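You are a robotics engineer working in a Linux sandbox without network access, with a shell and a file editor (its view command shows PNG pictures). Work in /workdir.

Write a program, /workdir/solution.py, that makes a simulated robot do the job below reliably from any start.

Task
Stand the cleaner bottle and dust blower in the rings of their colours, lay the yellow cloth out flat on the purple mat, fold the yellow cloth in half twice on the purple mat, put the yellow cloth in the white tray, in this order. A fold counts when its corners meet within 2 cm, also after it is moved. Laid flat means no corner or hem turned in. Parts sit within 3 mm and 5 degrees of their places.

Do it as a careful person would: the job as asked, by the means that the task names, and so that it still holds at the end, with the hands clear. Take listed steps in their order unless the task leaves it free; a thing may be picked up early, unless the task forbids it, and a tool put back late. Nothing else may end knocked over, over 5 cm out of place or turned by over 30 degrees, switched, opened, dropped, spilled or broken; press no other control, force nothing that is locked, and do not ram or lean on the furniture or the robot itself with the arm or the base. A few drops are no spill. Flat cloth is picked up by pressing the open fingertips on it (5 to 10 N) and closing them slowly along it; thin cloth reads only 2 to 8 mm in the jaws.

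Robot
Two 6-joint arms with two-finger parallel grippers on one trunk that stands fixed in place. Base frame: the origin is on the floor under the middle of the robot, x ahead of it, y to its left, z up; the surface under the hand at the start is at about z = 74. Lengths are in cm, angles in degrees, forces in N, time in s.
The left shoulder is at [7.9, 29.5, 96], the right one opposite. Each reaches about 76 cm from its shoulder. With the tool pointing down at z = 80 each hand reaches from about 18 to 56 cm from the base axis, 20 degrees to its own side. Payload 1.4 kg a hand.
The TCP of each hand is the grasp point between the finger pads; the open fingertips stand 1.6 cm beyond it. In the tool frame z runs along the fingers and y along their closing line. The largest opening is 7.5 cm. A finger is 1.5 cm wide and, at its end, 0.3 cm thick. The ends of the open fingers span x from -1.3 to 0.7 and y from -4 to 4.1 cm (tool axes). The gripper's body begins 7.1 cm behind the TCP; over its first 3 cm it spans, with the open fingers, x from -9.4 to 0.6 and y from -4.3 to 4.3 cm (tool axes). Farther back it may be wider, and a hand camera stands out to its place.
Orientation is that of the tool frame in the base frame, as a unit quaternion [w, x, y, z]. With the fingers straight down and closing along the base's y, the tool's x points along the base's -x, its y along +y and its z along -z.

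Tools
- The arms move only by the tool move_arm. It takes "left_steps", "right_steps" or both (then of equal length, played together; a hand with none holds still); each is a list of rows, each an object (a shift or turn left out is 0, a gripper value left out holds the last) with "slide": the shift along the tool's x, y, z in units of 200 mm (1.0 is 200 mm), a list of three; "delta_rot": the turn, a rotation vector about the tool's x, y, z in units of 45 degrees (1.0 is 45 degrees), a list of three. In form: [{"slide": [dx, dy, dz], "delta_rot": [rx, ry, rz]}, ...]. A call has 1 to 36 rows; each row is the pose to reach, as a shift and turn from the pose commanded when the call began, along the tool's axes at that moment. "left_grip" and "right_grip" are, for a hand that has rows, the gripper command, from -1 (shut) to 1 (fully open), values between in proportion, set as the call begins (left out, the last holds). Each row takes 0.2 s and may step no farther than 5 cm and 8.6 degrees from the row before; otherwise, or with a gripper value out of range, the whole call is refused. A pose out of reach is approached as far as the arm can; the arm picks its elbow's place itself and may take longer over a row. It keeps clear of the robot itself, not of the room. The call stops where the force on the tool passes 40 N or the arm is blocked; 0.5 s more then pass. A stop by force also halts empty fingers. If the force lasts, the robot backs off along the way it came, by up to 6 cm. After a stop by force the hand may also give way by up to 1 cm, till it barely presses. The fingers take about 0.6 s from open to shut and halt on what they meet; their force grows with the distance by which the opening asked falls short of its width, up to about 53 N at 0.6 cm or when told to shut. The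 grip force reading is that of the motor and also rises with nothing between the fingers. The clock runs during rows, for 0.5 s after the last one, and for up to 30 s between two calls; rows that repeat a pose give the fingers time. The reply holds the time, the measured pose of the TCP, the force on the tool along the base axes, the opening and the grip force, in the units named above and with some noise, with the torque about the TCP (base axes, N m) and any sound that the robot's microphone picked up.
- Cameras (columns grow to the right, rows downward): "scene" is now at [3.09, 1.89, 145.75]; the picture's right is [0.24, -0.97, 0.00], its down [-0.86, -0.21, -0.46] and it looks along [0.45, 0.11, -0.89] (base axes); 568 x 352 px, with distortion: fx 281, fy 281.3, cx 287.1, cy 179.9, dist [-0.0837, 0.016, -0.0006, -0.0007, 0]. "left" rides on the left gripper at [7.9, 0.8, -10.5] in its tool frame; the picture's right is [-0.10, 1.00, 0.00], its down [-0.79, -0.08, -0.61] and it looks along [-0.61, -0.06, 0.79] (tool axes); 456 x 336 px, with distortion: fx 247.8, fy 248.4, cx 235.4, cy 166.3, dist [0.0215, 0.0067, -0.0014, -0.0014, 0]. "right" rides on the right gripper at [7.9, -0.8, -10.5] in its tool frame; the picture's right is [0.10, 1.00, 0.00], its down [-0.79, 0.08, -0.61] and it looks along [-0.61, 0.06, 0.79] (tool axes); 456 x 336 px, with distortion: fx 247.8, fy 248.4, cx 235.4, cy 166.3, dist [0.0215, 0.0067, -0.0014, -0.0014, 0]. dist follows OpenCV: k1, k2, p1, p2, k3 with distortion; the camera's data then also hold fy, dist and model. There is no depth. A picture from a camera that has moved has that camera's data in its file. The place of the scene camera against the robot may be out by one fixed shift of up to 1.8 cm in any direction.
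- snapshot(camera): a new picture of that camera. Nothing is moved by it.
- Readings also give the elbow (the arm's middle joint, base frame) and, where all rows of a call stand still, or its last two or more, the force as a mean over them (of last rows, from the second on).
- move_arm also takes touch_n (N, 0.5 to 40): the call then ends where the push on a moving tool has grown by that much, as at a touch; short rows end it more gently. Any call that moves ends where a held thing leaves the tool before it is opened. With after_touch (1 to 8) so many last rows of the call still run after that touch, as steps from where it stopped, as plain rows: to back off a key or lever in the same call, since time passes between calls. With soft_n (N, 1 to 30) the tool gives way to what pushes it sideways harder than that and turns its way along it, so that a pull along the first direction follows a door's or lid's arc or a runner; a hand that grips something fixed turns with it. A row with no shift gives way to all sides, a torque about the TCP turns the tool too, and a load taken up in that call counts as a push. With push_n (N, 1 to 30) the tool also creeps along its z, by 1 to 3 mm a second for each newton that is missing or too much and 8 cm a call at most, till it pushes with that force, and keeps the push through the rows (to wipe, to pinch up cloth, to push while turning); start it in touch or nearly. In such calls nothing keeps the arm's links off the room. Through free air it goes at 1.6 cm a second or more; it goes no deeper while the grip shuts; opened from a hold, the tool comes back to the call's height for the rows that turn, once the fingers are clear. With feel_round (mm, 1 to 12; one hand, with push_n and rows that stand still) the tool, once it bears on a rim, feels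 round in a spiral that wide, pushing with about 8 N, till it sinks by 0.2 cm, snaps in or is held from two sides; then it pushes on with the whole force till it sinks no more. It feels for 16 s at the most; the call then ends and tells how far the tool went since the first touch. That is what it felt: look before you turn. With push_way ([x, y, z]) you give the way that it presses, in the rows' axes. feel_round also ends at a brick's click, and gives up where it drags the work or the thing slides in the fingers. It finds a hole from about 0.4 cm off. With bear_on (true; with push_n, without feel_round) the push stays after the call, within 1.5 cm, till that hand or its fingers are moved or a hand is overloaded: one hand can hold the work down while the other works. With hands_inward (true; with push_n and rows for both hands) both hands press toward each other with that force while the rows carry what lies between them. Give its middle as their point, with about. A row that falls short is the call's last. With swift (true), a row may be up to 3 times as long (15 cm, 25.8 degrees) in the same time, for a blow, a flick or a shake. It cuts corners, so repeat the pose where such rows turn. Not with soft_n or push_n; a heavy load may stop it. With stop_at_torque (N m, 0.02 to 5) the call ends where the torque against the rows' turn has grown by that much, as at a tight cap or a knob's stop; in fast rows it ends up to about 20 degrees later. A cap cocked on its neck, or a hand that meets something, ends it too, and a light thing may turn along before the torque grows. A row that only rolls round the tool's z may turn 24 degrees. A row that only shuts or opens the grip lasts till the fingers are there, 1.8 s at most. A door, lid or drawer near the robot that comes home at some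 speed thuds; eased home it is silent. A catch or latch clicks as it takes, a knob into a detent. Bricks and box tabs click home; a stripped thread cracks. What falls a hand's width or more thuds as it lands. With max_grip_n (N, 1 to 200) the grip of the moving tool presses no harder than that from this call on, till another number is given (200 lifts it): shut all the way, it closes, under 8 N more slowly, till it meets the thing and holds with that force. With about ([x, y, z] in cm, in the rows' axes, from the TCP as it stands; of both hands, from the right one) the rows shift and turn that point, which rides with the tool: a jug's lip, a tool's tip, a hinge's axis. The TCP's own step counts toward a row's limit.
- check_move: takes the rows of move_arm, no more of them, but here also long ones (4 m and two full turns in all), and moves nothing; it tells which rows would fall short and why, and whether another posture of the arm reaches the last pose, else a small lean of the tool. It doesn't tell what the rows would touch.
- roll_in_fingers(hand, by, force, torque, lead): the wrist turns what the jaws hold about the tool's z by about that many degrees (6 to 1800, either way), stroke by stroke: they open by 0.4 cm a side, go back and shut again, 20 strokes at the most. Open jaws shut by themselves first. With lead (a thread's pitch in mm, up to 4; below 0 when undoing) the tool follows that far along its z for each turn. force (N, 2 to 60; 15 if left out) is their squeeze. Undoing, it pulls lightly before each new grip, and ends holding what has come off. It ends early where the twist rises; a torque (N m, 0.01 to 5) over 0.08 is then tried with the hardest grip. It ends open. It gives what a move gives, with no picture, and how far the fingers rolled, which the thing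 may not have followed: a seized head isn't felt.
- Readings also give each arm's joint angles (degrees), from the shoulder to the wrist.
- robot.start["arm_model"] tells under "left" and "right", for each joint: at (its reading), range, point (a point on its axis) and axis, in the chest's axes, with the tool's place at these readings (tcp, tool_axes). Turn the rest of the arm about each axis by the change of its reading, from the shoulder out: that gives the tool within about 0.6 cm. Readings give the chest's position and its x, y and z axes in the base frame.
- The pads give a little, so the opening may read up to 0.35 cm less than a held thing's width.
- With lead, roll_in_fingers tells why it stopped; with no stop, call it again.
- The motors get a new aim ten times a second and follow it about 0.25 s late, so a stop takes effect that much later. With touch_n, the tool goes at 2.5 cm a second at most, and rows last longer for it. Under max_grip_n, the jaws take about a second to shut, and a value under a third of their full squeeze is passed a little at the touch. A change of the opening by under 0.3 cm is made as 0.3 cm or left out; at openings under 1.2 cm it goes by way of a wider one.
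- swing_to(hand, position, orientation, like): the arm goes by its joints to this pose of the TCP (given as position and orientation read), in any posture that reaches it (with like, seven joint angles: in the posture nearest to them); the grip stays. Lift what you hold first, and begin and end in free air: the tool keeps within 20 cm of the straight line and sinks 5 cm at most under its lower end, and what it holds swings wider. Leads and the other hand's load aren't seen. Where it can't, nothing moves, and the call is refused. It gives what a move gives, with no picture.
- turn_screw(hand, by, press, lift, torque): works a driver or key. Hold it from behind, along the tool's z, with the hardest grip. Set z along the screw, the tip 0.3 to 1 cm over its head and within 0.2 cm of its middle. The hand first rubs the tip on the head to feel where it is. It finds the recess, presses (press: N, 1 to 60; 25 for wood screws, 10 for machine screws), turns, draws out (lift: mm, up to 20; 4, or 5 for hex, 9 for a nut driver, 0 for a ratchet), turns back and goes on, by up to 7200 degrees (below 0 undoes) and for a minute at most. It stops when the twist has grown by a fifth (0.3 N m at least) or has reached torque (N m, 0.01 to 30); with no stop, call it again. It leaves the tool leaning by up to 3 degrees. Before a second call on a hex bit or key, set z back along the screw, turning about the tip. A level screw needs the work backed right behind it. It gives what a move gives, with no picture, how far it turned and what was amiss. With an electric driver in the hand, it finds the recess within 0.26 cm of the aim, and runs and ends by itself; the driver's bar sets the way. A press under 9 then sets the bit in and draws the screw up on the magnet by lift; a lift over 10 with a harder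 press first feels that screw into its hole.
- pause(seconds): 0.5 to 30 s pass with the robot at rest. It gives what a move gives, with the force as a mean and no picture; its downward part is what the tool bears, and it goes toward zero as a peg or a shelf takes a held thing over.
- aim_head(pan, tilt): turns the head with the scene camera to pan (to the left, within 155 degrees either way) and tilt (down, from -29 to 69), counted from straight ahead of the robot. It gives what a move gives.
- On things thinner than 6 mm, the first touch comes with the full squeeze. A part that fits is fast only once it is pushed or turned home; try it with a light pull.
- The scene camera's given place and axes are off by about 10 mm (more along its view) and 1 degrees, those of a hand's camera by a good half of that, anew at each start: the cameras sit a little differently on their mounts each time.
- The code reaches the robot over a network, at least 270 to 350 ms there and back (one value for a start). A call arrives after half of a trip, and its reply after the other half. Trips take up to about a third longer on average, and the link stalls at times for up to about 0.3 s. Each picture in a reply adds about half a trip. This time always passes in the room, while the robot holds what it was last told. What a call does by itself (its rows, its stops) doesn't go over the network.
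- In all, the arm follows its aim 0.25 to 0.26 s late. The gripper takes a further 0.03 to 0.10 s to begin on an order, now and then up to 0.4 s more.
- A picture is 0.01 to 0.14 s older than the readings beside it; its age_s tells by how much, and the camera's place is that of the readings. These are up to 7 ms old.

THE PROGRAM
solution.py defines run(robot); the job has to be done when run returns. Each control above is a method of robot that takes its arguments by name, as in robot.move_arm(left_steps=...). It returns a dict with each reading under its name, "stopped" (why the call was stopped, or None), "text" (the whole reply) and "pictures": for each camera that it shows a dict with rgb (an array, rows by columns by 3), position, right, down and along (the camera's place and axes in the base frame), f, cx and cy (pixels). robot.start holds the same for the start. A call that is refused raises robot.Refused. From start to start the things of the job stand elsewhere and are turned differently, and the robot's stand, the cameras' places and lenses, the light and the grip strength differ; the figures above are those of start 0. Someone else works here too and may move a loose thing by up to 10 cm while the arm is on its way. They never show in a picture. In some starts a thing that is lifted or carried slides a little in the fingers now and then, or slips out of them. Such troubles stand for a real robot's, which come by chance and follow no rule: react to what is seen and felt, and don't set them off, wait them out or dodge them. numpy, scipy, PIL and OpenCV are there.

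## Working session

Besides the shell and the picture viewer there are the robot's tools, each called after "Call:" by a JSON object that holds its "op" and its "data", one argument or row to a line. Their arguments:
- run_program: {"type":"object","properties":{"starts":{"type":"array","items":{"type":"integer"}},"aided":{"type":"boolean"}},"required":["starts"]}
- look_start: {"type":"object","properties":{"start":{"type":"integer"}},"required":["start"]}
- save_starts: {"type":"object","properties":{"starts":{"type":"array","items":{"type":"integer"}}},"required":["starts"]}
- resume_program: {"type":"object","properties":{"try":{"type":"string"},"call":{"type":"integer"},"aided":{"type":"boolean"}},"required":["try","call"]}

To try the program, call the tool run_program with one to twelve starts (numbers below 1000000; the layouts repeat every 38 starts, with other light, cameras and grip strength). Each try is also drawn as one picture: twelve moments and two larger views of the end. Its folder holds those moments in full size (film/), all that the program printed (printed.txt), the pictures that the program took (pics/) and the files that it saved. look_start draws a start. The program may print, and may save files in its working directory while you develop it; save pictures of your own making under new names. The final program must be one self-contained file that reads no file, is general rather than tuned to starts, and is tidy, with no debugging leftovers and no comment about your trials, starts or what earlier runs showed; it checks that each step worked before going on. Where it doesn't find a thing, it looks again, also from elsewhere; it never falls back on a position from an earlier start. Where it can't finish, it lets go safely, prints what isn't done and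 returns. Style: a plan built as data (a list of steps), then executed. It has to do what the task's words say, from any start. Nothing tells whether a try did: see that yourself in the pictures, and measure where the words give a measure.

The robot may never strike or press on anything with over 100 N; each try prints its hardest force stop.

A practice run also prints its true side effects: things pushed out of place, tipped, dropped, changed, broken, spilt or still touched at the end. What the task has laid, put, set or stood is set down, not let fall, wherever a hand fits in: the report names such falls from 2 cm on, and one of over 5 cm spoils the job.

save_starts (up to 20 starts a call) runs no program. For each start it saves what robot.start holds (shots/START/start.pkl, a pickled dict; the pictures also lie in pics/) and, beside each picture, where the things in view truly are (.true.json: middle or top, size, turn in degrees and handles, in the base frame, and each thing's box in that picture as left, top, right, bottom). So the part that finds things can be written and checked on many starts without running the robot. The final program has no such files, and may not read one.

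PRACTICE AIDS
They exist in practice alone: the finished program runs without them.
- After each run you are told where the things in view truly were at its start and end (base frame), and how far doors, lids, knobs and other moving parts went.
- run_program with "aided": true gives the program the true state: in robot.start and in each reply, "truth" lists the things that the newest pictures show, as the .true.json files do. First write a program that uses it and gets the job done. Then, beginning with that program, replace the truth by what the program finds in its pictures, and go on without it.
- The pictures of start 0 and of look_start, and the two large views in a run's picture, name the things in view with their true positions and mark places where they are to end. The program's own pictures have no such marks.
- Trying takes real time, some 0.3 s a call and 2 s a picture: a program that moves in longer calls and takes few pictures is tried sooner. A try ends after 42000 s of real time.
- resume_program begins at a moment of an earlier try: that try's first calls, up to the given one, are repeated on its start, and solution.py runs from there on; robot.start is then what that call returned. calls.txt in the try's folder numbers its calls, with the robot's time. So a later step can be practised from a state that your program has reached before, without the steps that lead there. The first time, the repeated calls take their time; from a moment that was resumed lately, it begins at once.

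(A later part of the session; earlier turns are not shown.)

View /workdir/view/a.png

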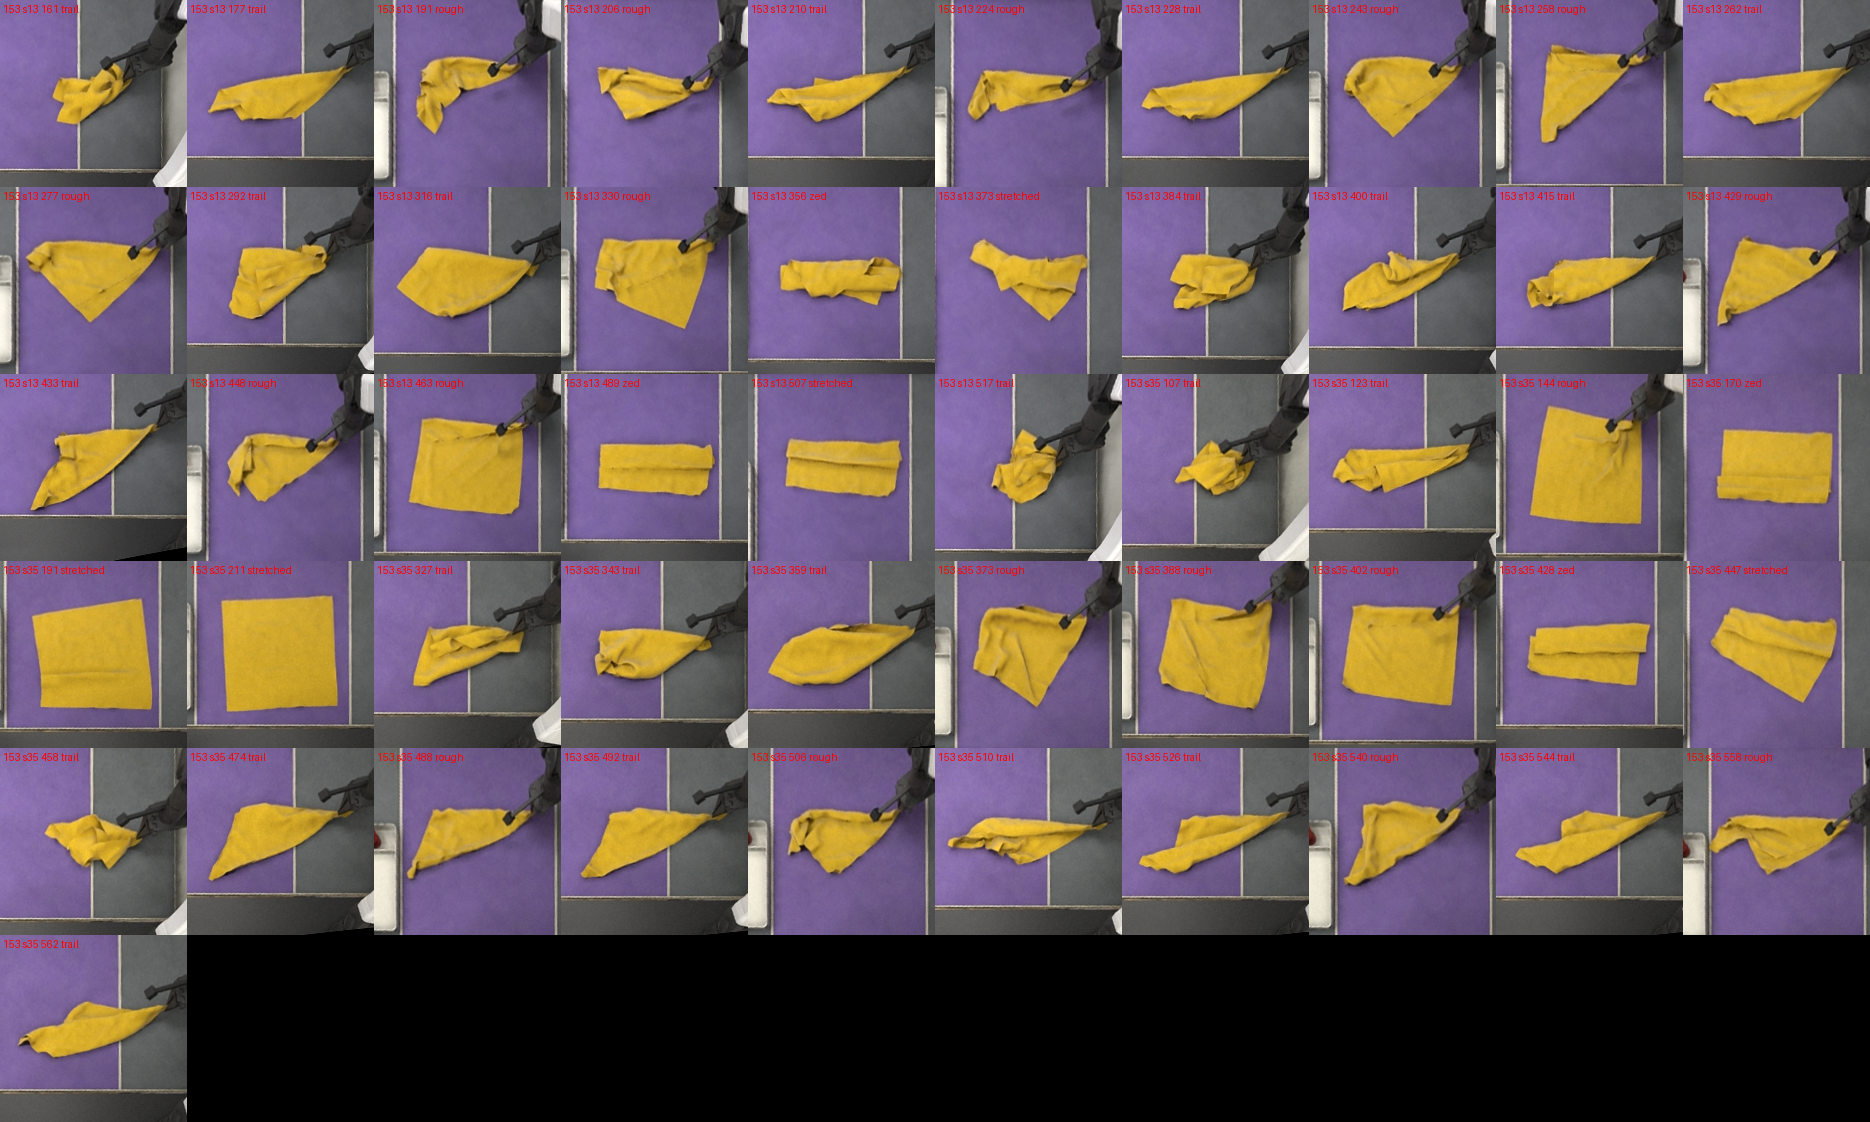

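```bash
cd /workdir && for d in runs/152_start* runs/153_start*; do echo "== ${d##runs/}"; grep -h ">> \|flat? True" $d/dbg.txt | cut -c1-210; done
```

```text
== 152_start0
== 152_start11
[250]    flat? True share 0.98 ang [102.  94. 117. 106.] tipsides [35.3 34.5 33.4 34.3] sides [35.5 35.6 34.6 34.9] ragged 0.7 blunt [0.7 0.1 1.1 0.7] mid [46.4 -1.7] yaw 4
[272] >> carried L [-1.11 -1.  ] R [-0.02 -0.42] lens T 33.6 B 34.2 z [5.9 6.4 7.1 3.8]
[274] >> carried L [-1.64 -0.89] R [ 2.74 -0.83] lens T 34.5 B 34.3 z [0.1 0.1 0.1 0.1]
[279] >> strip L [-1.64 -0.89] R [ 2.74 -0.83] lens T 34.5 B 34.3 z [0.1 0.1 0.1 0.1]
[298] >> strip L [-0.63  0.51] R [1.63 0.18] lens T 34.7 B 34.3 z [0.3 0.1 0.7 0.1]
[320] >> strip L [-0.    3.32] R [0.34 2.96] lens T 34.6 B 34.2 z [0.1 0.1 0.3 0.1]
[343] >> strip L [0.23 3.96] R [0.36 3.39] lens T 34.7 B 34.2 z [0.1 0.1 0.3 0.1]
[351] >> strip L [0.23 3.96] R [0.36 3.39] lens T 34.7 B 34.2 z [0.1 0.1 0.3 0.1]
== 152_start17
[199]    flat? True share 1.01 ang [101.  99.  96.  96.] tipsides [35.1 35.  35.4 35.5] sides [35.5 35.3 35.6 36. ] ragged 0.4 blunt [0.4 0.3 0.2 0.3] mid [43.5 -0.6] yaw 0
[221] >> carried L [-3.08  0.51] R [-1.19  0.16] lens T 35.1 B 34.7 z [5.3 5.7 5.1 5.3]
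[223] >> carried L [-0.47  0.39] R [-1.04  0.3 ] lens T 35.6 B 35.5 z [0.4 0.1 0.4 0.3]
[228] >> strip L [-0.46  0.39] R [-1.04  0.3 ] lens T 35.5 B 35.4 z [0.4 0.1 0.4 0.3]
[245] >> strip L [ 0.53 -0.47] R [ 1.62 -0.2 ] lens T 35.3 B 35.5 z [0.6 0.1 0.5 0.4]
[265] >> strip L [ 0.55 -0.18] R [0.38 0.33] lens T 35.0 B 35.5 z [0.5 0.1 0.5 0.4]
[273] >> strip L [ 0.55 -0.18] R [0.38 0.33] lens T 35.0 B 35.5 z [0.5 0.1 0.5 0.4]
[314] >> pinched left L [0.43 0.42] R [ 1.06 -0.64] lens T 29.4 B 28.3 z [0.4 0.1 0.5 0.4]
[315] >> pinched right L [0.43 0.42] R [ 1.06 -0.64] lens T 29.4 B 28.3 z [0.4 0.1 0.5 0.4]
[317] >> carried max 3.86 (-0.0 0.0 6.0) (1.7 0.2 5.8) (2.3 -0.1 6.1) (3.3 -2.0 6.0)
[319] >> carried max 1.89 (-0.0 0.0 0.1) (0.8 0.2 0.5) (0.7 0.7 0.8) (1.3 -1.1 0.8)
[325] >> PACKET max 1.76 (-0.0 0.0 0.1) (0.8 0.1 0.4) (0.7 0.6 0.8) (1.3 -1.0 0.8)
[331] >> PACKET max 1.76 (-0.0 0.0 0.1) (0.8 0.1 0.4) (0.7 0.6 0.8) (1.3 -1.0 0.8)
[343] >> scooped max 1.66 (-0.0 0.0 0.1) (0.7 0.1 0.4) (0.7 0.6 0.8) (1.0 -1.0 0.8)
[350] >> TRAY max 1.21 (-0.0 0.0 0.5) (0.6 -0.1 1.0) (0.3 0.4 1.3) (-0.2 -0.7 1.3)
== 152_start18
[233]    flat? True share 0.99 ang [103. 106. 102.  99.] tipsides [34.5 34.4 35.3 34.5] sides [34.9 35.2 35.2 35.1] ragged 0.6 blunt [0.6 0.4 0.2 0.3] mid [48.1  3.1] yaw 6
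[255] >> carried L [-2.   -0.05] R [-2.34  0.7 ] lens T 34.2 B 35.0 z [5.6 5.3 5.  4.7]
[257] >> carried L [-0.66 -0.3 ] R [-0.39  0.46] lens T 34.9 B 35.7 z [0.2 0.1 0.7 0.4]
[262] >> strip L [-0.66 -0.3 ] R [-0.39  0.46] lens T 34.9 B 35.7 z [0.2 0.1 0.7 0.4]
[278] >> strip L [ 0.48 -0.37] R [1.   0.24] lens T 35.1 B 35.7 z [0.3 0.1 0.8 0.4]
[286] >> strip L [ 0.48 -0.37] R [1.   0.24] lens T 35.1 B 35.7 z [0.3 0.1 0.8 0.4]
[362] >> pinched left L [ 0.49 -0.08] R [0.57 0.28] lens T 28.7 B 29.1 z [0.3 0.1 0.7 0.3]
[363] >> pinched right L [ 0.49 -0.08] R [0.57 0.28] lens T 28.7 B 29.1 z [0.3 0.1 0.7 0.3]
[365] >> carried max 5.05 (-0.0 0.0 5.7) (1.5 -2.4 2.8) (1.5 -0.2 6.4) (3.7 -0.6 7.0)
[367] >> carried max 4.30 (-0.0 0.0 0.1) (3.5 -2.2 0.2) (0.1 0.2 0.5) (-0.2 -0.1 1.0)
[372] >> PACKET max 4.20 (-0.0 0.0 0.1) (3.6 -2.2 0.2) (0.2 0.1 0.4) (-0.1 -0.2 1.0)
== 152_start19
[258]    flat? True share 0.99 ang [102.  93. 101. 103.] tipsides [34.8 34.8 34.8 34.8] sides [35.  35.2 35.2 35.3] ragged 0.6 blunt [0.4 0.2 0.3 0.4] mid [45.9 -0. ] yaw -2
[280] >> carried L [-0.8 -0.6] R [-0.24 -0.63] lens T 35.2 B 35.2 z [5.4 5.4 7.  5.6]
[282] >> carried L [-0.49 -0.67] R [ 1.14 -0.74] lens T 35.7 B 35.6 z [0.7 0.1 0.3 0.4]
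[287] >> strip L [-0.5  -0.81] R [ 1.22 -0.68] lens T 35.6 B 35.7 z [0.7 0.1 0.3 0.4]
[304] >> strip L [ 0.58 -0.69] R [ 1.31 -0.47] lens T 35.5 B 35.7 z [0.7 0.1 0.3 0.3]
[312] >> strip L [ 0.58 -0.69] R [ 1.31 -0.47] lens T 35.5 B 35.7 z [0.7 0.1 0.3 0.3]
[336] >> pinched left L [0.08 0.06] R [ 1.92 -0.75] lens T 32.0 B 31.1 z [0.6 0.1 0.3 0.2]
[337] >> pinched right L [0.08 0.06] R [ 1.92 -0.75] lens T 32.0 B 31.1 z [0.6 0.1 0.3 0.2]
[339] >> carried max 5.77 (-0.0 0.0 6.0) (1.3 -0.2 5.5) (3.4 -2.3 4.5) (4.6 -3.4 5.1)
[341] >> carried max 4.46 (-0.0 0.0 0.1) (1.4 -0.4 0.6) (3.4 -1.7 0.2) (3.5 -2.7 0.5)
[346] >> PACKET max 4.54 (-0.0 0.0 0.1) (1.4 -0.4 0.6) (3.4 -1.7 0.2) (3.6 -2.7 0.4)
[352] >> PACKET max 4.54 (-0.0 0.0 0.1) (1.4 -0.4 0.6) (3.4 -1.7 0.2) (3.6 -2.7 0.4)
[364] >> scooped max 4.63 (-0.0 0.0 0.1) (1.5 -0.5 0.6) (3.3 -2.0 0.2) (3.5 -3.0 0.4)
[371] >> TRAY max 4.21 (-0.0 0.0 0.5) (1.0 -0.3 1.0) (3.0 -1.7 0.6) (3.3 -2.6 0.7)
== 152_start20
[242]    flat? True share 0.99 ang [101. 104. 102. 102.] tipsides [34.4 35.  34.1 35.1] sides [35.2 35.7 34.7 35.5] ragged 0.3 blunt [0.5 0.4 0.4 0.5] mid [43.1  1.9] yaw 6
[264] >> carried L [-0.61 -0.36] R [-3.54 -0.55] lens T 34.7 B 34.3 z [5.7 5.5 5.9 5.7]
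[266] >> carried L [-0.44 -0.25] R [-0.58 -0.24] lens T 35.4 B 35.4 z [0.3 0.1 1.5 0.1]
[271] >> strip L [-0.44 -0.25] R [-0.51 -0.18] lens T 35.4 B 35.4 z [0.3 0.1 1.5 0.1]
[288] >> strip L [ 0.82 -0.48] R [ 1.32 -0.45] lens T 35.5 B 35.5 z [0.3 0.1 1.5 0.1]
[311] >> strip L [1.02 0.35] R [1.02 0.35] lens T 35.4 B 35.4 z [0.2 0.1 1.5 0.1]
[319] >> strip L [1.02 0.35] R [1.02 0.35] lens T 35.4 B 35.4 z [0.2 0.1 1.5 0.1]
[360] >> pinched left L [1.18 0.47] R [0.42 0.75] lens T 28.9 B 29.2 z [0.2 0.1 1.4 0.1]
[361] >> pinched right L [1.18 0.47] R [0.42 0.75] lens T 28.9 B 29.2 z [0.2 0.1 1.4 0.1]
[363] >> carried max 4.60 (-0.0 0.0 6.0) (0.4 1.0 5.9) (0.1 -2.5 5.2) (2.6 -3.0 6.1)
[365] >> carried max 3.08 (-0.0 0.0 0.1) (0.3 0.7 0.3) (1.5 -1.4 0.2) (1.1 -1.8 1.8)
[370] >> PACKET max 3.01 (-0.0 0.0 0.1) (0.3 0.7 0.3) (1.5 -1.3 0.2) (1.1 -1.7 1.8)
[376] >> PACKET max 3.01 (-0.0 0.0 0.1) (0.3 0.7 0.3) (1.5 -1.3 0.2) (1.1 -1.7 1.8)
[387] >> scooped max 3.03 (-0.0 0.0 0.1) (0.5 0.7 0.3) (1.4 -1.7 0.1) (1.0 -2.0 1.7)
[394] >> TRAY max 2.57 (-0.0 0.0 0.6) (0.4 0.3 0.9) (1.3 -2.1 0.7) (-0.1 -1.9 1.9)
== 152_start24
[241]    flat? True share 1.01 ang [105. 106. 106.  96.] tipsides [34.6 34.6 35.4 35.1] sides [35.6 35.5 35.6 35.9] ragged 0.5 blunt [0.5 0.7 0.6 0.3] mid [44.  -0.4] yaw -2
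[263] >> carried L [-1.77  0.11] R [-2.78 -0.07] lens T 35.2 B 35.0 z [5.3 5.2 5.8 5.8]
[265] >> carried L [-0.64  0.01] R [-1.32  0.24] lens T 35.4 B 35.6 z [0.2 0.1 1.2 0.2]
[270] >> strip L [-0.64  0.01] R [-1.32  0.24] lens T 35.4 B 35.6 z [0.2 0.1 1.2 0.2]
[287] >> strip L [1.14 0.02] R [0.31 0.25] lens T 35.3 B 35.6 z [0.3 0.1 1.2 0.2]
[295] >> strip L [1.14 0.02] R [0.31 0.25] lens T 35.3 B 35.6 z [0.3 0.1 1.2 0.2]
[319] >> pinched left L [1.38 0.38] R [0.36 0.04] lens T 32.1 B 31.7 z [0.2 0.1 1.3 0.2]
[320] >> pinched right L [1.38 0.38] R [0.36 0.04] lens T 32.1 B 31.7 z [0.2 0.1 1.3 0.2]
[322] >> carried max 15.24 (-0.0 0.0 5.6) (-4.6 -9.4 0.1) (3.9 -13.7 0.1) (2.4 -0.1 6.6)
[324] >> carried max 19.47 (-0.0 0.0 0.2) (4.7 -8.9 0.1) (6.6 -18.3 0.2) (-0.2 -0.1 1.4)
[329] >> PACKET max 19.76 (-0.0 0.0 0.2) (5.0 -9.0 0.1) (7.1 -18.5 0.2) (-0.2 -0.1 1.3)
== 152_start25
== 152_start4
[359]    flat? True share 1.00 ang [ 99. 106. 117. 103.] tipsides [34.8 34.1 34.5 35.5] sides [35.1 34.9 35.1 35.9] ragged 0.5 blunt [0.2 0.2 0.8 0.4] mid [43.1  3. ] yaw 6
[381] >> carried L [-1.7   0.79] R [-0.15 -0.13] lens T 34.7 B 33.7 z [5.4 6.3 5.1 5.1]
[383] >> carried L [-2.13  1.18] R [-1.2   0.14] lens T 35.3 B 34.2 z [0.1 0.1 0.6 0.3]
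[388] >> strip L [-2.13  1.18] R [-1.2   0.14] lens T 35.3 B 34.2 z [0.1 0.1 0.6 0.3]
[405] >> strip L [-0.45  1.46] R [-0.05  0.22] lens T 35.4 B 34.1 z [0.1 0.1 0.6 0.4]
[422] >> strip L [-0.83  1.13] R [ 0.7  -0.06] lens T 35.3 B 34.1 z [0.2 0.1 0.5 0.5]
[430] >> strip L [-0.83  1.13] R [ 0.7  -0.06] lens T 35.3 B 34.1 z [0.2 0.1 0.5 0.5]
[454] >> pinched left L [-0.95  0.76] R [0.44 0.26] lens T 30.6 B 30.0 z [0.3 0.1 0.6 0.4]
[455] >> pinched right L [-0.95  0.76] R [0.44 0.26] lens T 30.6 B 30.0 z [0.3 0.1 0.6 0.4]
== 152_start6
[269]    flat? True share 1.01 ang [ 98. 107.  96. 106.] tipsides [35.1 34.8 35.2 35.5] sides [35.4 35.1 35.6 35.8] ragged 0.5 blunt [0.2 0.2 0.2 0.6] mid [43.4  0.3] yaw 2
[291] >> carried L [-4.54 -0.41] R [-1.55  0.05] lens T 34.8 B 35.2 z [6.1 5.7 5.3 5.2]
[293] >> carried L [-0.95 -0.26] R [-1.41  0.14] lens T 35.4 B 35.7 z [1.1 0.1 0.7 0.4]
[298] >> strip L [-1.01 -0.18] R [-1.47  0.22] lens T 35.3 B 35.7 z [1.  0.1 0.7 0.4]
[315] >> strip L [ 0.66 -0.49] R [ 1.19 -0.19] lens T 35.4 B 35.7 z [1.1 0.1 0.7 0.5]
[323] >> strip L [ 0.66 -0.49] R [ 1.19 -0.19] lens T 35.4 B 35.7 z [1.1 0.1 0.7 0.5]
[347] >> pinched left L [-0.11 -1.41] R [ 0.69 -0.2 ] lens T 31.0 B 32.2 z [1.  0.1 0.8 0.4]
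[348] >> pinched right L [-0.11 -1.41] R [ 0.69 -0.2 ] lens T 31.0 B 32.2 z [1.  0.1 0.8 0.4]
[350] >> carried max 3.24 (-0.0 0.0 6.2) (1.9 -0.7 4.6) (2.3 -0.9 5.2) (3.1 -0.9 5.7)
[352] >> carried max 2.02 (-0.0 0.0 0.1) (1.7 -0.5 0.6) (1.8 -0.5 0.8) (1.5 -0.4 1.3)
[357] >> PACKET max 2.03 (-0.0 0.0 0.1) (1.6 -0.5 0.6) (1.8 -0.6 0.8) (1.4 -0.5 1.3)
[363] >> PACKET max 2.03 (-0.0 0.0 0.1) (1.6 -0.5 0.6) (1.8 -0.6 0.8) (1.4 -0.5 1.3)
[375] >> scooped max 2.06 (-0.0 0.0 0.1) (1.5 -0.7 0.6) (1.7 -0.8 0.9) (-0.1 -0.5 1.1)
[382] >> TRAY max 1.87 (-0.0 0.0 0.5) (1.2 -0.8 1.2) (1.3 -1.0 1.4) (-0.4 -0.4 1.5)
== 152_start7
[302]    flat? True share 0.99 ang [ 96. 105. 103. 102.] tipsides [34.8 34.4 34.8 35.3] sides [35.2 34.8 35.1 35.7] ragged 0.4 blunt [0.1 0.1 0.3 0.5] mid [42.9  1.8] yaw 7
[324] >> carried L [0.03 0.28] R [-1.05  0.19] lens T 34.9 B 34.8 z [6.  5.7 5.4 5.6]
[326] >> carried L [0.08 0.06] R [-1.18  0.22] lens T 35.4 B 35.5 z [0.3 0.2 0.1 0.1]
[331] >> strip L [0.08 0.06] R [-1.18  0.22] lens T 35.4 B 35.5 z [0.3 0.2 0.1 0.1]
[348] >> strip L [-0.5  -0.95] R [ 1.62 -0.2 ] lens T 34.7 B 35.4 z [0.4 0.8 0.1 0.1]
[368] >> strip L [ 0.83 -0.34] R [0.86 0.08] lens T 35.0 B 35.4 z [0.3 0.6 0.3 0.1]
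[376] >> strip L [ 0.83 -0.34] R [0.86 0.08] lens T 35.0 B 35.4 z [0.3 0.6 0.3 0.1]
[417] >> pinched left L [1.01 0.22] R [0.72 0.24] lens T 30.8 B 30.8 z [0.3 0.5 0.3 0.1]
[418] >> pinched right L [1.01 0.22] R [0.72 0.24] lens T 30.8 B 30.8 z [0.3 0.5 0.3 0.1]
[420] >> carried max 3.90 (-0.0 0.0 6.4) (-0.7 1.1 6.8) (1.9 3.1 5.0) (2.0 2.5 7.4)
[422] >> carried max 3.26 (-0.0 0.0 0.1) (0.2 0.8 0.1) (1.8 2.7 0.1) (-0.2 2.1 0.4)
[427] >> PACKET max 3.26 (-0.0 0.0 0.1) (0.2 0.8 0.1) (1.8 2.7 0.1) (-0.2 2.1 0.4)
[433] >> PACKET max 3.26 (-0.0 0.0 0.1) (0.2 0.8 0.1) (1.8 2.7 0.1) (-0.2 2.1 0.4)
[445] >> scooped max 3.10 (-0.0 0.0 0.1) (0.2 0.7 0.1) (1.8 2.5 0.1) (-0.1 2.1 0.4)
[452] >> TRAY max 2.66 (-0.0 0.0 0.5) (-0.2 0.3 0.5) (1.5 2.2 0.5) (-0.2 1.9 0.8)
== 152_start9
== 153_start13
== 153_start26
[280]    flat? True share 0.99 ang [108. 101. 100. 107.] tipsides [34.8 34.7 33.6 34.8] sides [35.4 35.8 34.3 35.4] ragged 0.5 blunt [0.8 0.4 0.6 0.7] mid [45.6  2.3] yaw 6
[307] >> strip L [ 0.02 -0.64] R [-0.22 -0.05] lens T 35.0 B 35.6 z [0.3 0.1 0.8 0.3]
[323] >> strip L [ 1.67 -0.42] R [0.78 0.01] lens T 35.1 B 35.5 z [0.3 0.1 1.  0.5]
[347] >> strip L [1.96 0.63] R [0.73 0.23] lens T 35.3 B 34.9 z [0.2 0.1 1.  0.3]
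[355] >> strip L [1.96 0.63] R [0.73 0.23] lens T 35.3 B 34.9 z [0.2 0.1 1.  0.3]
[396] >> pinched left L [2.14 1.04] R [0.43 0.11] lens T 30.8 B 29.8 z [0.2 0.1 0.9 0.4]
[397] >> pinched right L [2.14 1.04] R [0.43 0.11] lens T 30.8 B 29.8 z [0.2 0.1 0.9 0.4]
[400] >> carried max 24.11 (-0.0 0.0 0.9) (6.8 -18.8 0.1) (10.1 -14.9 0.1) (-0.5 4.2 0.7)
[405] >> PACKET max 24.14 (-0.0 0.0 0.9) (6.8 -18.8 0.1) (10.1 -14.9 0.1) (-0.8 4.1 0.7)
== 153_start27
[261]    flat? True share 0.99 ang [108.  98. 106. 103.] tipsides [34.  34.9 35.2 35. ] sides [34.5 35.5 35.4 35.3] ragged 0.6 blunt [0.4 0.3 0.3 0.3] mid [45.8  0.9] yaw 3
[288] >> strip L [-1.34  0.14] R [-0.27  0.3 ] lens T 35.1 B 35.3 z [0.7 0.9 0.1 0.1]
[304] >> strip L [0.9  0.95] R [1.03 0.8 ] lens T 35.2 B 35.0 z [0.7 1.1 0.3 0.1]
[326] >> strip L [ 0.56 -0.03] R [ 1.55 -0.22] lens T 35.0 B 34.8 z [0.6 1.3 0.1 0.1]
[346] >> strip L [ 0.04 -0.5 ] R [ 1.75 -0.45] lens T 35.0 B 35.1 z [0.9 1.1 0.1 0.1]
[354] >> strip L [ 0.04 -0.5 ] R [ 1.75 -0.45] lens T 35.0 B 35.1 z [0.9 1.1 0.1 0.1]
[378] >> pinched left L [-0.37 -0.63] R [ 2.24 -0.9 ] lens T 30.3 B 29.9 z [0.5 1.4 0.1 0.1]
[379] >> pinched right L [-0.37 -0.63] R [ 2.24 -0.9 ] lens T 30.3 B 29.9 z [0.5 1.4 0.1 0.1]
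[382] >> carried max 5.38 (-0.0 0.0 0.1) (2.2 1.3 0.1) (0.5 5.4 0.1) (0.9 0.4 0.5)
[387] >> PACKET max 5.38 (-0.0 0.0 0.1) (2.2 1.3 0.1) (0.5 5.4 0.1) (0.9 0.4 0.5)
== 153_start29
[197]    flat? True share 1.00 ang [102.  98. 103.  98.] tipsides [34.9 35.  35.1 35. ] sides [35.3 35.6 35.6 35.3] ragged 0.4 blunt [0.4 0.1 0.6 0.3] mid [43.2 -1.7] yaw 3
[224] >> strip L [-0.73 -0.2 ] R [-0.59  0.42] lens T 35.0 B 35.6 z [0.3 0.2 0.1 0.1]
[241] >> strip L [ 0.47 -0.27] R [0.52 0.15] lens T 35.1 B 35.5 z [0.5 0.5 0.4 0.1]
[249] >> strip L [ 0.47 -0.27] R [0.52 0.15] lens T 35.1 B 35.5 z [0.5 0.5 0.4 0.1]
[273] >> pinched left L [0.39 0.32] R [0.72 0.07] lens T 30.6 B 30.3 z [0.4 0.3 0.3 0.1]
[274] >> pinched right L [0.39 0.32] R [0.72 0.07] lens T 30.6 B 30.3 z [0.4 0.3 0.3 0.1]
[277] >> carried max 1.88 (-0.0 0.0 0.1) (0.6 0.5 0.1) (-0.5 1.8 0.2) (-1.1 0.2 0.8)
[282] >> PACKET max 1.85 (-0.0 0.0 0.1) (0.8 0.5 0.1) (-0.2 1.8 0.2) (-0.9 0.2 0.9)
[466]    flat? True share 1.00 ang [108.  99. 101. 121.] tipsides [35.3 34.6 34.7 34. ] sides [35.4 35.3 35.2 35.4] ragged 0.9 blunt [0.6 0.1 0.3 1.2] mid [44.1  0.1] yaw 6
[493] >> strip L [-0.29 -0.75] R [-0.52  0.48] lens T 34.2 B 35.5 z [1.4 0.1 1.7 0.1]
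[510] >> strip L [ 0.93 -0.91] R [1.09 0.42] lens T 34.0 B 35.4 z [1.5 0.4 1.7 0.1]
[528] >> strip L [ 1.92 -0.98] R [1.1  0.57] lens T 33.8 B 35.4 z [1.6 0.5 1.6 0.1]
[536] >> strip L [ 1.92 -0.98] R [1.1  0.57] lens T 33.8 B 35.4 z [1.6 0.5 1.6 0.1]
[560] >> pinched left L [ 2.04 -0.55] R [1.07 0.32] lens T 30.3 B 31.1 z [1.5 0.5 1.7 0.1]
[561] >> pinched right L [ 2.04 -0.55] R [1.07 0.32] lens T 30.3 B 31.1 z [1.5 0.5 1.7 0.1]
[564] >> carried max 4.56 (-0.0 0.0 0.1) (1.2 2.9 0.3) (-1.5 4.2 0.1) (-2.4 3.4 1.9)
[569] >> PACKET max 4.57 (-0.0 0.0 0.1) (1.1 2.8 0.3) (-1.6 4.2 0.1) (-2.5 3.4 1.9)
== 153_start30
[351]    flat? True share 1.00 ang [101. 109. 104. 126.] tipsides [34.8 34.6 34.2 35.2] sides [35.5 35.3 35.1 35.8] ragged 0.8 blunt [0.2 0.4 0.3 1.2] mid [43.1  0.4] yaw 4
[378] >> strip L [-0.93 -2.13] R [-0.52 -0.32] lens T 33.9 B 35.7 z [1.2 0.4 0.3 0.1]
[395] >> strip L [ 1.07 -1.85] R [ 1.25 -0.37] lens T 34.0 B 35.4 z [1.3 0.6 0.5 0.3]
[415] >> strip L [ 1.66 -1.6 ] R [ 0.71 -0.05] lens T 34.0 B 35.5 z [1.3 0.5 0.5 0.4]
[423] >> strip L [ 1.66 -1.6 ] R [ 0.71 -0.05] lens T 34.0 B 35.5 z [1.3 0.5 0.5 0.4]
[447] >> pinched left L [ 1.82 -1.33] R [0.57 0.1 ] lens T 30.6 B 32.0 z [1.3 0.5 0.4 0.3]
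[448] >> pinched right L [ 1.82 -1.33] R [0.57 0.1 ] lens T 30.6 B 32.0 z [1.3 0.5 0.4 0.3]
[451] >> carried max 3.77 (-0.0 0.0 0.1) (3.0 1.9 0.1) (3.1 2.0 0.9) (1.8 2.0 1.0)
[456] >> PACKET max 3.59 (-0.0 0.0 0.1) (2.7 1.7 0.1) (2.9 1.9 1.0) (1.4 1.9 1.0)
== 153_start31
[211]    flat? True share 1.01 ang [110. 107.  91.  99.] tipsides [35.  35.1 35.3 34.8] sides [35.8 35.6 35.1 35.6] ragged 0.8 blunt [0.8 0.7 0.1 0.2] mid [43.1  0.3] yaw -2
[238] >> strip L [-2.32  1.22] R [-0.48  1.21] lens T 34.1 B 34.1 z [1.2 0.1 0.1 0.2]
[255] >> strip L [-1.5   1.18] R [0.98 0.86] lens T 34.3 B 33.9 z [1.2 0.1 0.4 0.2]
[275] >> strip L [-0.61  1.54] R [0.97 0.74] lens T 34.3 B 33.5 z [1.2 0.1 0.4 0.1]
[283] >> strip L [-0.61  1.54] R [0.97 0.74] lens T 34.3 B 33.5 z [1.2 0.1 0.4 0.1]
[337] >> pinched left L [-0.74  2.16] R [0.66 1.02] lens T 29.3 B 28.1 z [1.1 0.1 0.3 0.1]
[338] >> pinched right L [-0.74  2.16] R [0.66 1.02] lens T 29.3 B 28.1 z [1.1 0.1 0.3 0.1]
[341] >> carried max 2.81 (-0.0 0.0 0.1) (-2.5 0.0 0.8) (-1.4 0.4 1.2) (-2.6 -0.1 1.1)
[346] >> PACKET max 2.81 (-0.0 0.0 0.1) (-2.4 0.0 0.8) (-1.4 0.4 1.2) (-2.6 -0.1 1.1)
== 153_start32
[476]    flat? True share 1.00 ang [ 99. 102. 126.  99.] tipsides [35.1 34.  34.4 35.1] sides [35.1 35.4 35.6 35.4] ragged 0.8 blunt [0.3 0.3 1.2 0.4] mid [42.7 -0.7] yaw 0
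[516] >> strip L [-2.18  1.4 ] R [-1.14 -0.08] lens T 35.4 B 33.9 z [0.7 0.1 0.4 0.1]
[533] >> strip L [-1.15  1.39] R [-0.34  0.23] lens T 35.1 B 34.0 z [1.1 0.1 0.9 0.1]
[550] >> strip L [-0.59  1.09] R [ 0.77 -0.1 ] lens T 35.0 B 33.8 z [1.  0.1 1.  0.1]
[558] >> strip L [-0.59  1.09] R [ 0.77 -0.1 ] lens T 35.0 B 33.8 z [1.  0.1 1.  0.1]
[582] >> pinched left L [-0.69  1.56] R [ 1.2  -0.51] lens T 31.7 B 29.6 z [1.  0.1 0.9 0.1]
[583] >> pinched right L [-0.69  1.56] R [ 1.2  -0.51] lens T 31.7 B 29.6 z [1.  0.1 0.9 0.1]
[586] >> carried max 2.17 (-0.0 0.0 0.1) (-0.4 -1.6 1.0) (0.7 0.1 0.5) (-0.2 0.3 2.0)
[591] >> PACKET max 2.22 (-0.0 0.0 0.1) (-0.6 -1.7 1.0) (0.5 0.2 0.5) (-0.5 0.2 2.0)
[595] >> PACKET max 2.22 (-0.0 0.0 0.1) (-0.6 -1.7 1.0) (0.5 0.2 0.5) (-0.5 0.2 2.0)
[607] >> scooped max 2.23 (-0.0 0.0 0.1) (-0.8 -1.6 0.9) (0.6 0.1 0.5) (-0.4 0.3 2.0)
[614] >> TRAY max 2.10 (-0.0 0.0 0.5) (-1.1 -1.4 1.3) (0.3 0.0 0.6) (-0.3 0.2 2.1)
== 153_start33
[246]    flat? True share 1.01 ang [ 98. 100.  96. 104.] tipsides [34.9 35.2 35.3 35.1] sides [35.4 35.6 35.4 35.6] ragged 0.3 blunt [0.2 0.5 0.1 0.4] mid [42.2  1.6] yaw 1
[273] >> strip L [-0.49 -0.51] R [-0.56  0.07] lens T 35.2 B 35.8 z [0.9 0.1 0.6 0.2]
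[290] >> strip L [ 0.08 -0.58] R [ 0.06 -0.08] lens T 35.2 B 35.7 z [0.9 0.1 0.7 0.2]
[307] >> strip L [ 0.85 -0.85] R [ 1.73 -0.49] lens T 35.3 B 35.6 z [0.9 0.1 0.8 0.3]
[326] >> strip L [ 0.92 -0.93] R [ 0.89 -0.43] lens T 35.2 B 35.7 z [0.8 0.1 0.6 0.3]
[334] >> strip L [ 0.92 -0.93] R [ 0.89 -0.43] lens T 35.2 B 35.7 z [0.8 0.1 0.6 0.3]
[358] >> pinched left L [ 0.76 -0.39] R [ 1.01 -0.97] lens T 31.8 B 31.2 z [0.8 0.1 0.7 0.2]
[359] >> pinched right L [ 0.76 -0.39] R [ 1.01 -0.97] lens T 31.8 B 31.2 z [0.8 0.1 0.7 0.2]
[362] >> carried max 2.71 (-0.0 0.0 0.1) (2.6 -0.9 0.3) (-0.1 -0.8 0.5) (0.3 -1.1 0.9)
[367] >> PACKET max 2.81 (-0.0 0.0 0.1) (2.6 -0.9 0.3) (-0.2 -0.9 0.6) (0.2 -1.1 0.9)
[477]    flat? True share 1.00 ang [ 94. 102. 100. 106.] tipsides [35.1 34.9 35.  34.6] sides [35.3 35.7 35.4 35.3] ragged 0.4 blunt [0.  0.4 0.6 0.6] mid [44.3  0.8] yaw 9
[504] >> strip L [-1.07 -1.05] R [ 1.62 -0.51] lens T 34.9 B 35.4 z [0.2 0.1 0.1 0.5]
[524] >> strip L [-0.   -0.57] R [ 0.85 -0.01] lens T 34.9 B 35.4 z [0.9 0.1 0.4 0.4]
[532] >> strip L [-0.   -0.57] R [ 0.85 -0.01] lens T 34.9 B 35.4 z [0.9 0.1 0.4 0.4]
[556] >> pinched left L [ 0.35 -0.36] R [ 0.99 -0.29] lens T 32.0 B 32.1 z [0.8 0.1 0.3 0.4]
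[557] >> pinched right L [ 0.35 -0.36] R [ 0.99 -0.29] lens T 32.0 B 32.1 z [0.8 0.1 0.3 0.4]
[560] >> carried max 1.82 (-0.0 0.0 0.2) (1.5 -0.1 0.3) (1.7 0.5 0.7) (0.9 0.4 0.8)
[565] >> PACKET max 1.82 (-0.0 0.0 0.2) (1.5 -0.1 0.3) (1.7 0.5 0.7) (0.9 0.4 0.8)
[768]    flat? True share 1.00 ang [102.  91. 104. 105.] tipsides [35.3 34.8 34.8 35.3] sides [35.4 35.5 35.4 35.5] ragged 0.4 blunt [0.2 0.1 0.5 0.5] mid [45.6  1.5] yaw 7
[795] >> strip L [-3.69 -1.63] R [ 0.12 -1.34] lens T 35.6 B 35.7 z [0.1 0.7 0.1 0.1]
[812] >> strip L [-1.7  -0.92] R [ 0.99 -0.84] lens T 35.4 B 35.3 z [0.1 0.8 0.1 0.1]
[829] >> strip L [-1.62 -1.16] R [ 2. -1.] lens T 35.2 B 35.2 z [0.1 0.8 0.1 0.1]
[847] >> strip L [-0.25 -0.68] R [ 1.02 -0.13] lens T 34.7 B 35.3 z [0.4 0.8 0.5 0.1]
[855] >> strip L [-0.25 -0.68] R [ 1.02 -0.13] lens T 34.7 B 35.3 z [0.4 0.8 0.5 0.1]
[879] >> pinched left L [-0.17 -0.61] R [ 0.83 -0.2 ] lens T 30.9 B 31.3 z [0.5 0.7 0.3 0.1]
[880] >> pinched right L [-0.17 -0.61] R [ 0.83 -0.2 ] lens T 30.9 B 31.3 z [0.5 0.7 0.3 0.1]
[883] >> carried max 3.41 (-0.0 0.0 0.5) (1.8 -0.6 0.1) (-0.5 1.9 0.1) (-0.3 1.2 0.5)
[888] >> PACKET max 3.41 (-0.0 0.0 0.6) (1.8 -0.6 0.1) (-0.5 1.9 0.1) (-0.4 1.2 0.5)
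== 153_start34
[236]    flat? True share 1.00 ang [114.  90.  96.  97.] tipsides [35.1 34.6 35.3 35. ] sides [35.5 35.2 35.1 35.4] ragged 0.6 blunt [0.9 0.  0.1 0.3] mid [44.2 -0.3] yaw -5
[263] >> strip L [2.82 1.76] R [-0.01  1.92] lens T 35.4 B 35.4 z [0.8 0.1 1.1 0.1]
[280] >> strip L [1.23 0.22] R [1.58 0.75] lens T 34.9 B 35.4 z [1.  0.1 1.1 0.1]
[299] >> strip L [-0.03 -0.28] R [ 1.55 -0.17] lens T 35.3 B 35.4 z [0.7 0.1 1.2 0.1]
[307] >> strip L [-0.03 -0.28] R [ 1.55 -0.17] lens T 35.3 B 35.4 z [0.7 0.1 1.2 0.1]
[340] >> pinched left L [-0.17 -0.27] R [1.17 0.32] lens T 30.0 B 30.5 z [0.6 0.1 1.2 0.1]
[341] >> pinched right L [-0.17 -0.27] R [1.17 0.32] lens T 30.0 B 30.5 z [0.6 0.1 1.2 0.1]
[344] >> carried max 3.33 (-0.0 0.0 0.1) (1.1 0.0 0.5) (-0.4 1.1 0.2) (-1.9 0.9 1.4)
[349] >> PACKET max 3.23 (-0.0 0.0 0.1) (1.0 0.0 0.5) (-0.5 1.3 0.2) (-1.9 0.9 1.4)
== 153_start35
[211]    flat? True share 1.01 ang [ 99. 105. 100.  99.] tipsides [34.9 35.2 35.3 35.1] sides [34.9 35.7 35.7 35.7] ragged 0.3 blunt [0.2 0.3 0.4 0.3] mid [42.3  1.4] yaw 3
[238] >> strip L [2.94 1.45] R [-0.87  1.73] lens T 35.5 B 35.6 z [0.1 0.2 0.5 0.1]
[255] >> strip L [1.16 0.16] R [0.27 1.11] lens T 34.6 B 35.6 z [0.2 0.1 0.6 0.2]
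[274] >> strip L [1.17 0.31] R [-0.87  1.23] lens T 34.6 B 35.5 z [0.2 0.1 0.7 0.1]
[282] >> strip L [1.17 0.31] R [-0.87  1.23] lens T 34.6 B 35.5 z [0.2 0.1 0.7 0.1]
[306] >> pinched left L [1.36 1.04] R [-0.28  0.43] lens T 29.6 B 28.9 z [0.2 0.2 0.4 0.1]
[307] >> pinched right L [1.36 1.04] R [-0.28  0.43] lens T 29.6 B 28.9 z [0.2 0.2 0.4 0.1]
[310] >> carried max 5.96 (-0.0 0.0 0.1) (-0.3 1.8 0.1) (-2.4 5.2 0.1) (-2.7 5.3 0.5)
[315] >> PACKET max 5.99 (-0.0 0.0 0.1) (-0.1 1.9 0.1) (-2.0 5.4 0.1) (-2.4 5.5 0.5)
== 153_start36
[263]    flat? True share 0.99 ang [125.  96. 102.  99.] tipsides [33.4 34.2 35.  35. ] sides [34.9 34.6 35.5 35.7] ragged 0.9 blunt [1.3 0.3 0.5 0.4] mid [41.6 -1.2] yaw -3
[290] >> strip L [-0.72  0.7 ] R [0.91 2.33] lens T 33.8 B 35.4 z [0.3 0.1 0.3 0.1]
[307] >> strip L [0.12 0.63] R [1.52 2.37] lens T 34.0 B 35.7 z [0.4 0.2 0.3 0.2]
[324] >> strip L [0.76 0.65] R [1.96 2.62] lens T 33.8 B 35.7 z [0.3 0.3 0.2 0.3]
[346] >> strip L [ 0.61 -0.4 ] R [2.51 1.38] lens T 34.0 B 35.7 z [0.3 0.2 0.4 0.1]
[368] >> strip L [0.46 0.54] R [2.52 1.67] lens T 34.4 B 35.4 z [0.4 0.3 0.3 0.4]
[376] >> strip L [0.46 0.54] R [2.52 1.67] lens T 34.4 B 35.4 z [0.4 0.3 0.3 0.4]
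[425] >> pinched left L [0.69 1.03] R [2.68 1.22] lens T 29.0 B 29.2 z [0.3 0.2 0.3 0.1]
[426] >> pinched right L [0.69 1.03] R [2.68 1.22] lens T 29.0 B 29.2 z [0.3 0.2 0.3 0.1]
[429] >> carried max 4.44 (-0.0 0.0 0.1) (-0.2 1.7 0.1) (0.5 1.4 0.7) (-3.8 0.2 0.6)
[434] >> PACKET max 4.43 (-0.0 0.0 0.1) (-0.2 1.7 0.1) (0.6 1.3 0.6) (-3.8 0.3 0.6)
[568]    flat? True share 0.99 ang [101. 104.  91. 116.] tipsides [35.  34.5 34.3 34.7] sides [35.3 34.9 35.2 35.5] ragged 0.6 blunt [0.6 0.6 0.2 0.9] mid [41.   3.5] yaw 3
[595] >> strip L [3.98 0.35] R [-0.74  1.82] lens T 34.4 B 35.6 z [1.9 0.1 0.6 0.1]
[616] >> strip L [ 2.5  -0.51] R [-0.81  1.76] lens T 33.6 B 35.7 z [2.1 0.1 0.3 0.1]
[636] >> strip L [ 2.3  -0.42] R [-1.41  1.07] lens T 34.4 B 35.7 z [2.  0.1 0.4 0.1]
[658] >> strip L [ 2.08 -1.45] R [-0.76 -0.32] lens T 34.6 B 35.7 z [1.9 0.1 0.6 0.1]
[681] >> strip L [ 1.99 -1.51] R [-0.78  0.04] lens T 34.1 B 35.5 z [1.9 0.1 0.5 0.1]
[704] >> strip L [ 1.99 -1.51] R [-0.84  0.62] lens T 33.2 B 35.2 z [1.9 0.1 0.5 0.1]
[712] >> strip L [ 1.99 -1.51] R [-0.84  0.62] lens T 33.2 B 35.2 z [1.9 0.1 0.5 0.1]
[735] >> pinched left L [ 1.57 -2.19] R [-0.29  0.41] lens T 29.6 B 32.1 z [2.  0.1 0.6 0.1]
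[736] >> pinched right L [ 1.57 -2.19] R [-0.29  0.41] lens T 29.6 B 32.1 z [2.  0.1 0.6 0.1]
[739] >> carried max 21.70 (-0.0 0.0 0.1) (0.1 -19.8 0.1) (6.5 -20.7 1.3) (0.8 -1.0 0.5)
[744] >> PACKET max 21.84 (-0.0 0.0 0.1) (-1.3 -20.4 0.5) (4.4 -21.4 1.0) (1.0 -1.1 0.4)
== 153_start37
[476]    flat? True share 0.98 ang [119.  94. 112. 100.] tipsides [34.5 33.9 34.5 34.5] sides [34.8 34.8 35.4 35.4] ragged 0.6 blunt [0.8 0.1 0.9 0.5] mid [44.1  1.2] yaw 1
[503] >> strip L [2.76 2.31] R [-0.41  2.61] lens T 34.5 B 34.7 z [0.4 0.1 0.2 0.5]
[519] >> strip L [2.12 1.67] R [0.44 2.51] lens T 33.9 B 34.7 z [1.  0.1 0.5 0.5]
[540] >> strip L [1.9  1.63] R [0.3  2.53] lens T 33.9 B 34.7 z [0.9 0.1 0.5 0.5]
[548] >> strip L [1.9  1.63] R [0.3  2.53] lens T 33.9 B 34.7 z [0.9 0.1 0.5 0.5]
[571] >> pinched left L [1.76 1.63] R [0.52 2.02] lens T 28.7 B 29.0 z [0.5 0.1 0.5 0.6]
[572] >> pinched right L [1.76 1.63] R [0.52 2.02] lens T 28.7 B 29.0 z [0.5 0.1 0.5 0.6]
[575] >> carried max 2.16 (-0.0 0.0 0.1) (-0.1 0.1 0.9) (0.3 -0.1 1.0) (-1.8 -0.6 0.8)
[580] >> PACKET max 2.12 (-0.0 0.0 0.1) (-0.1 0.1 0.8) (0.3 0.0 1.0) (-1.7 -0.6 0.8)
```

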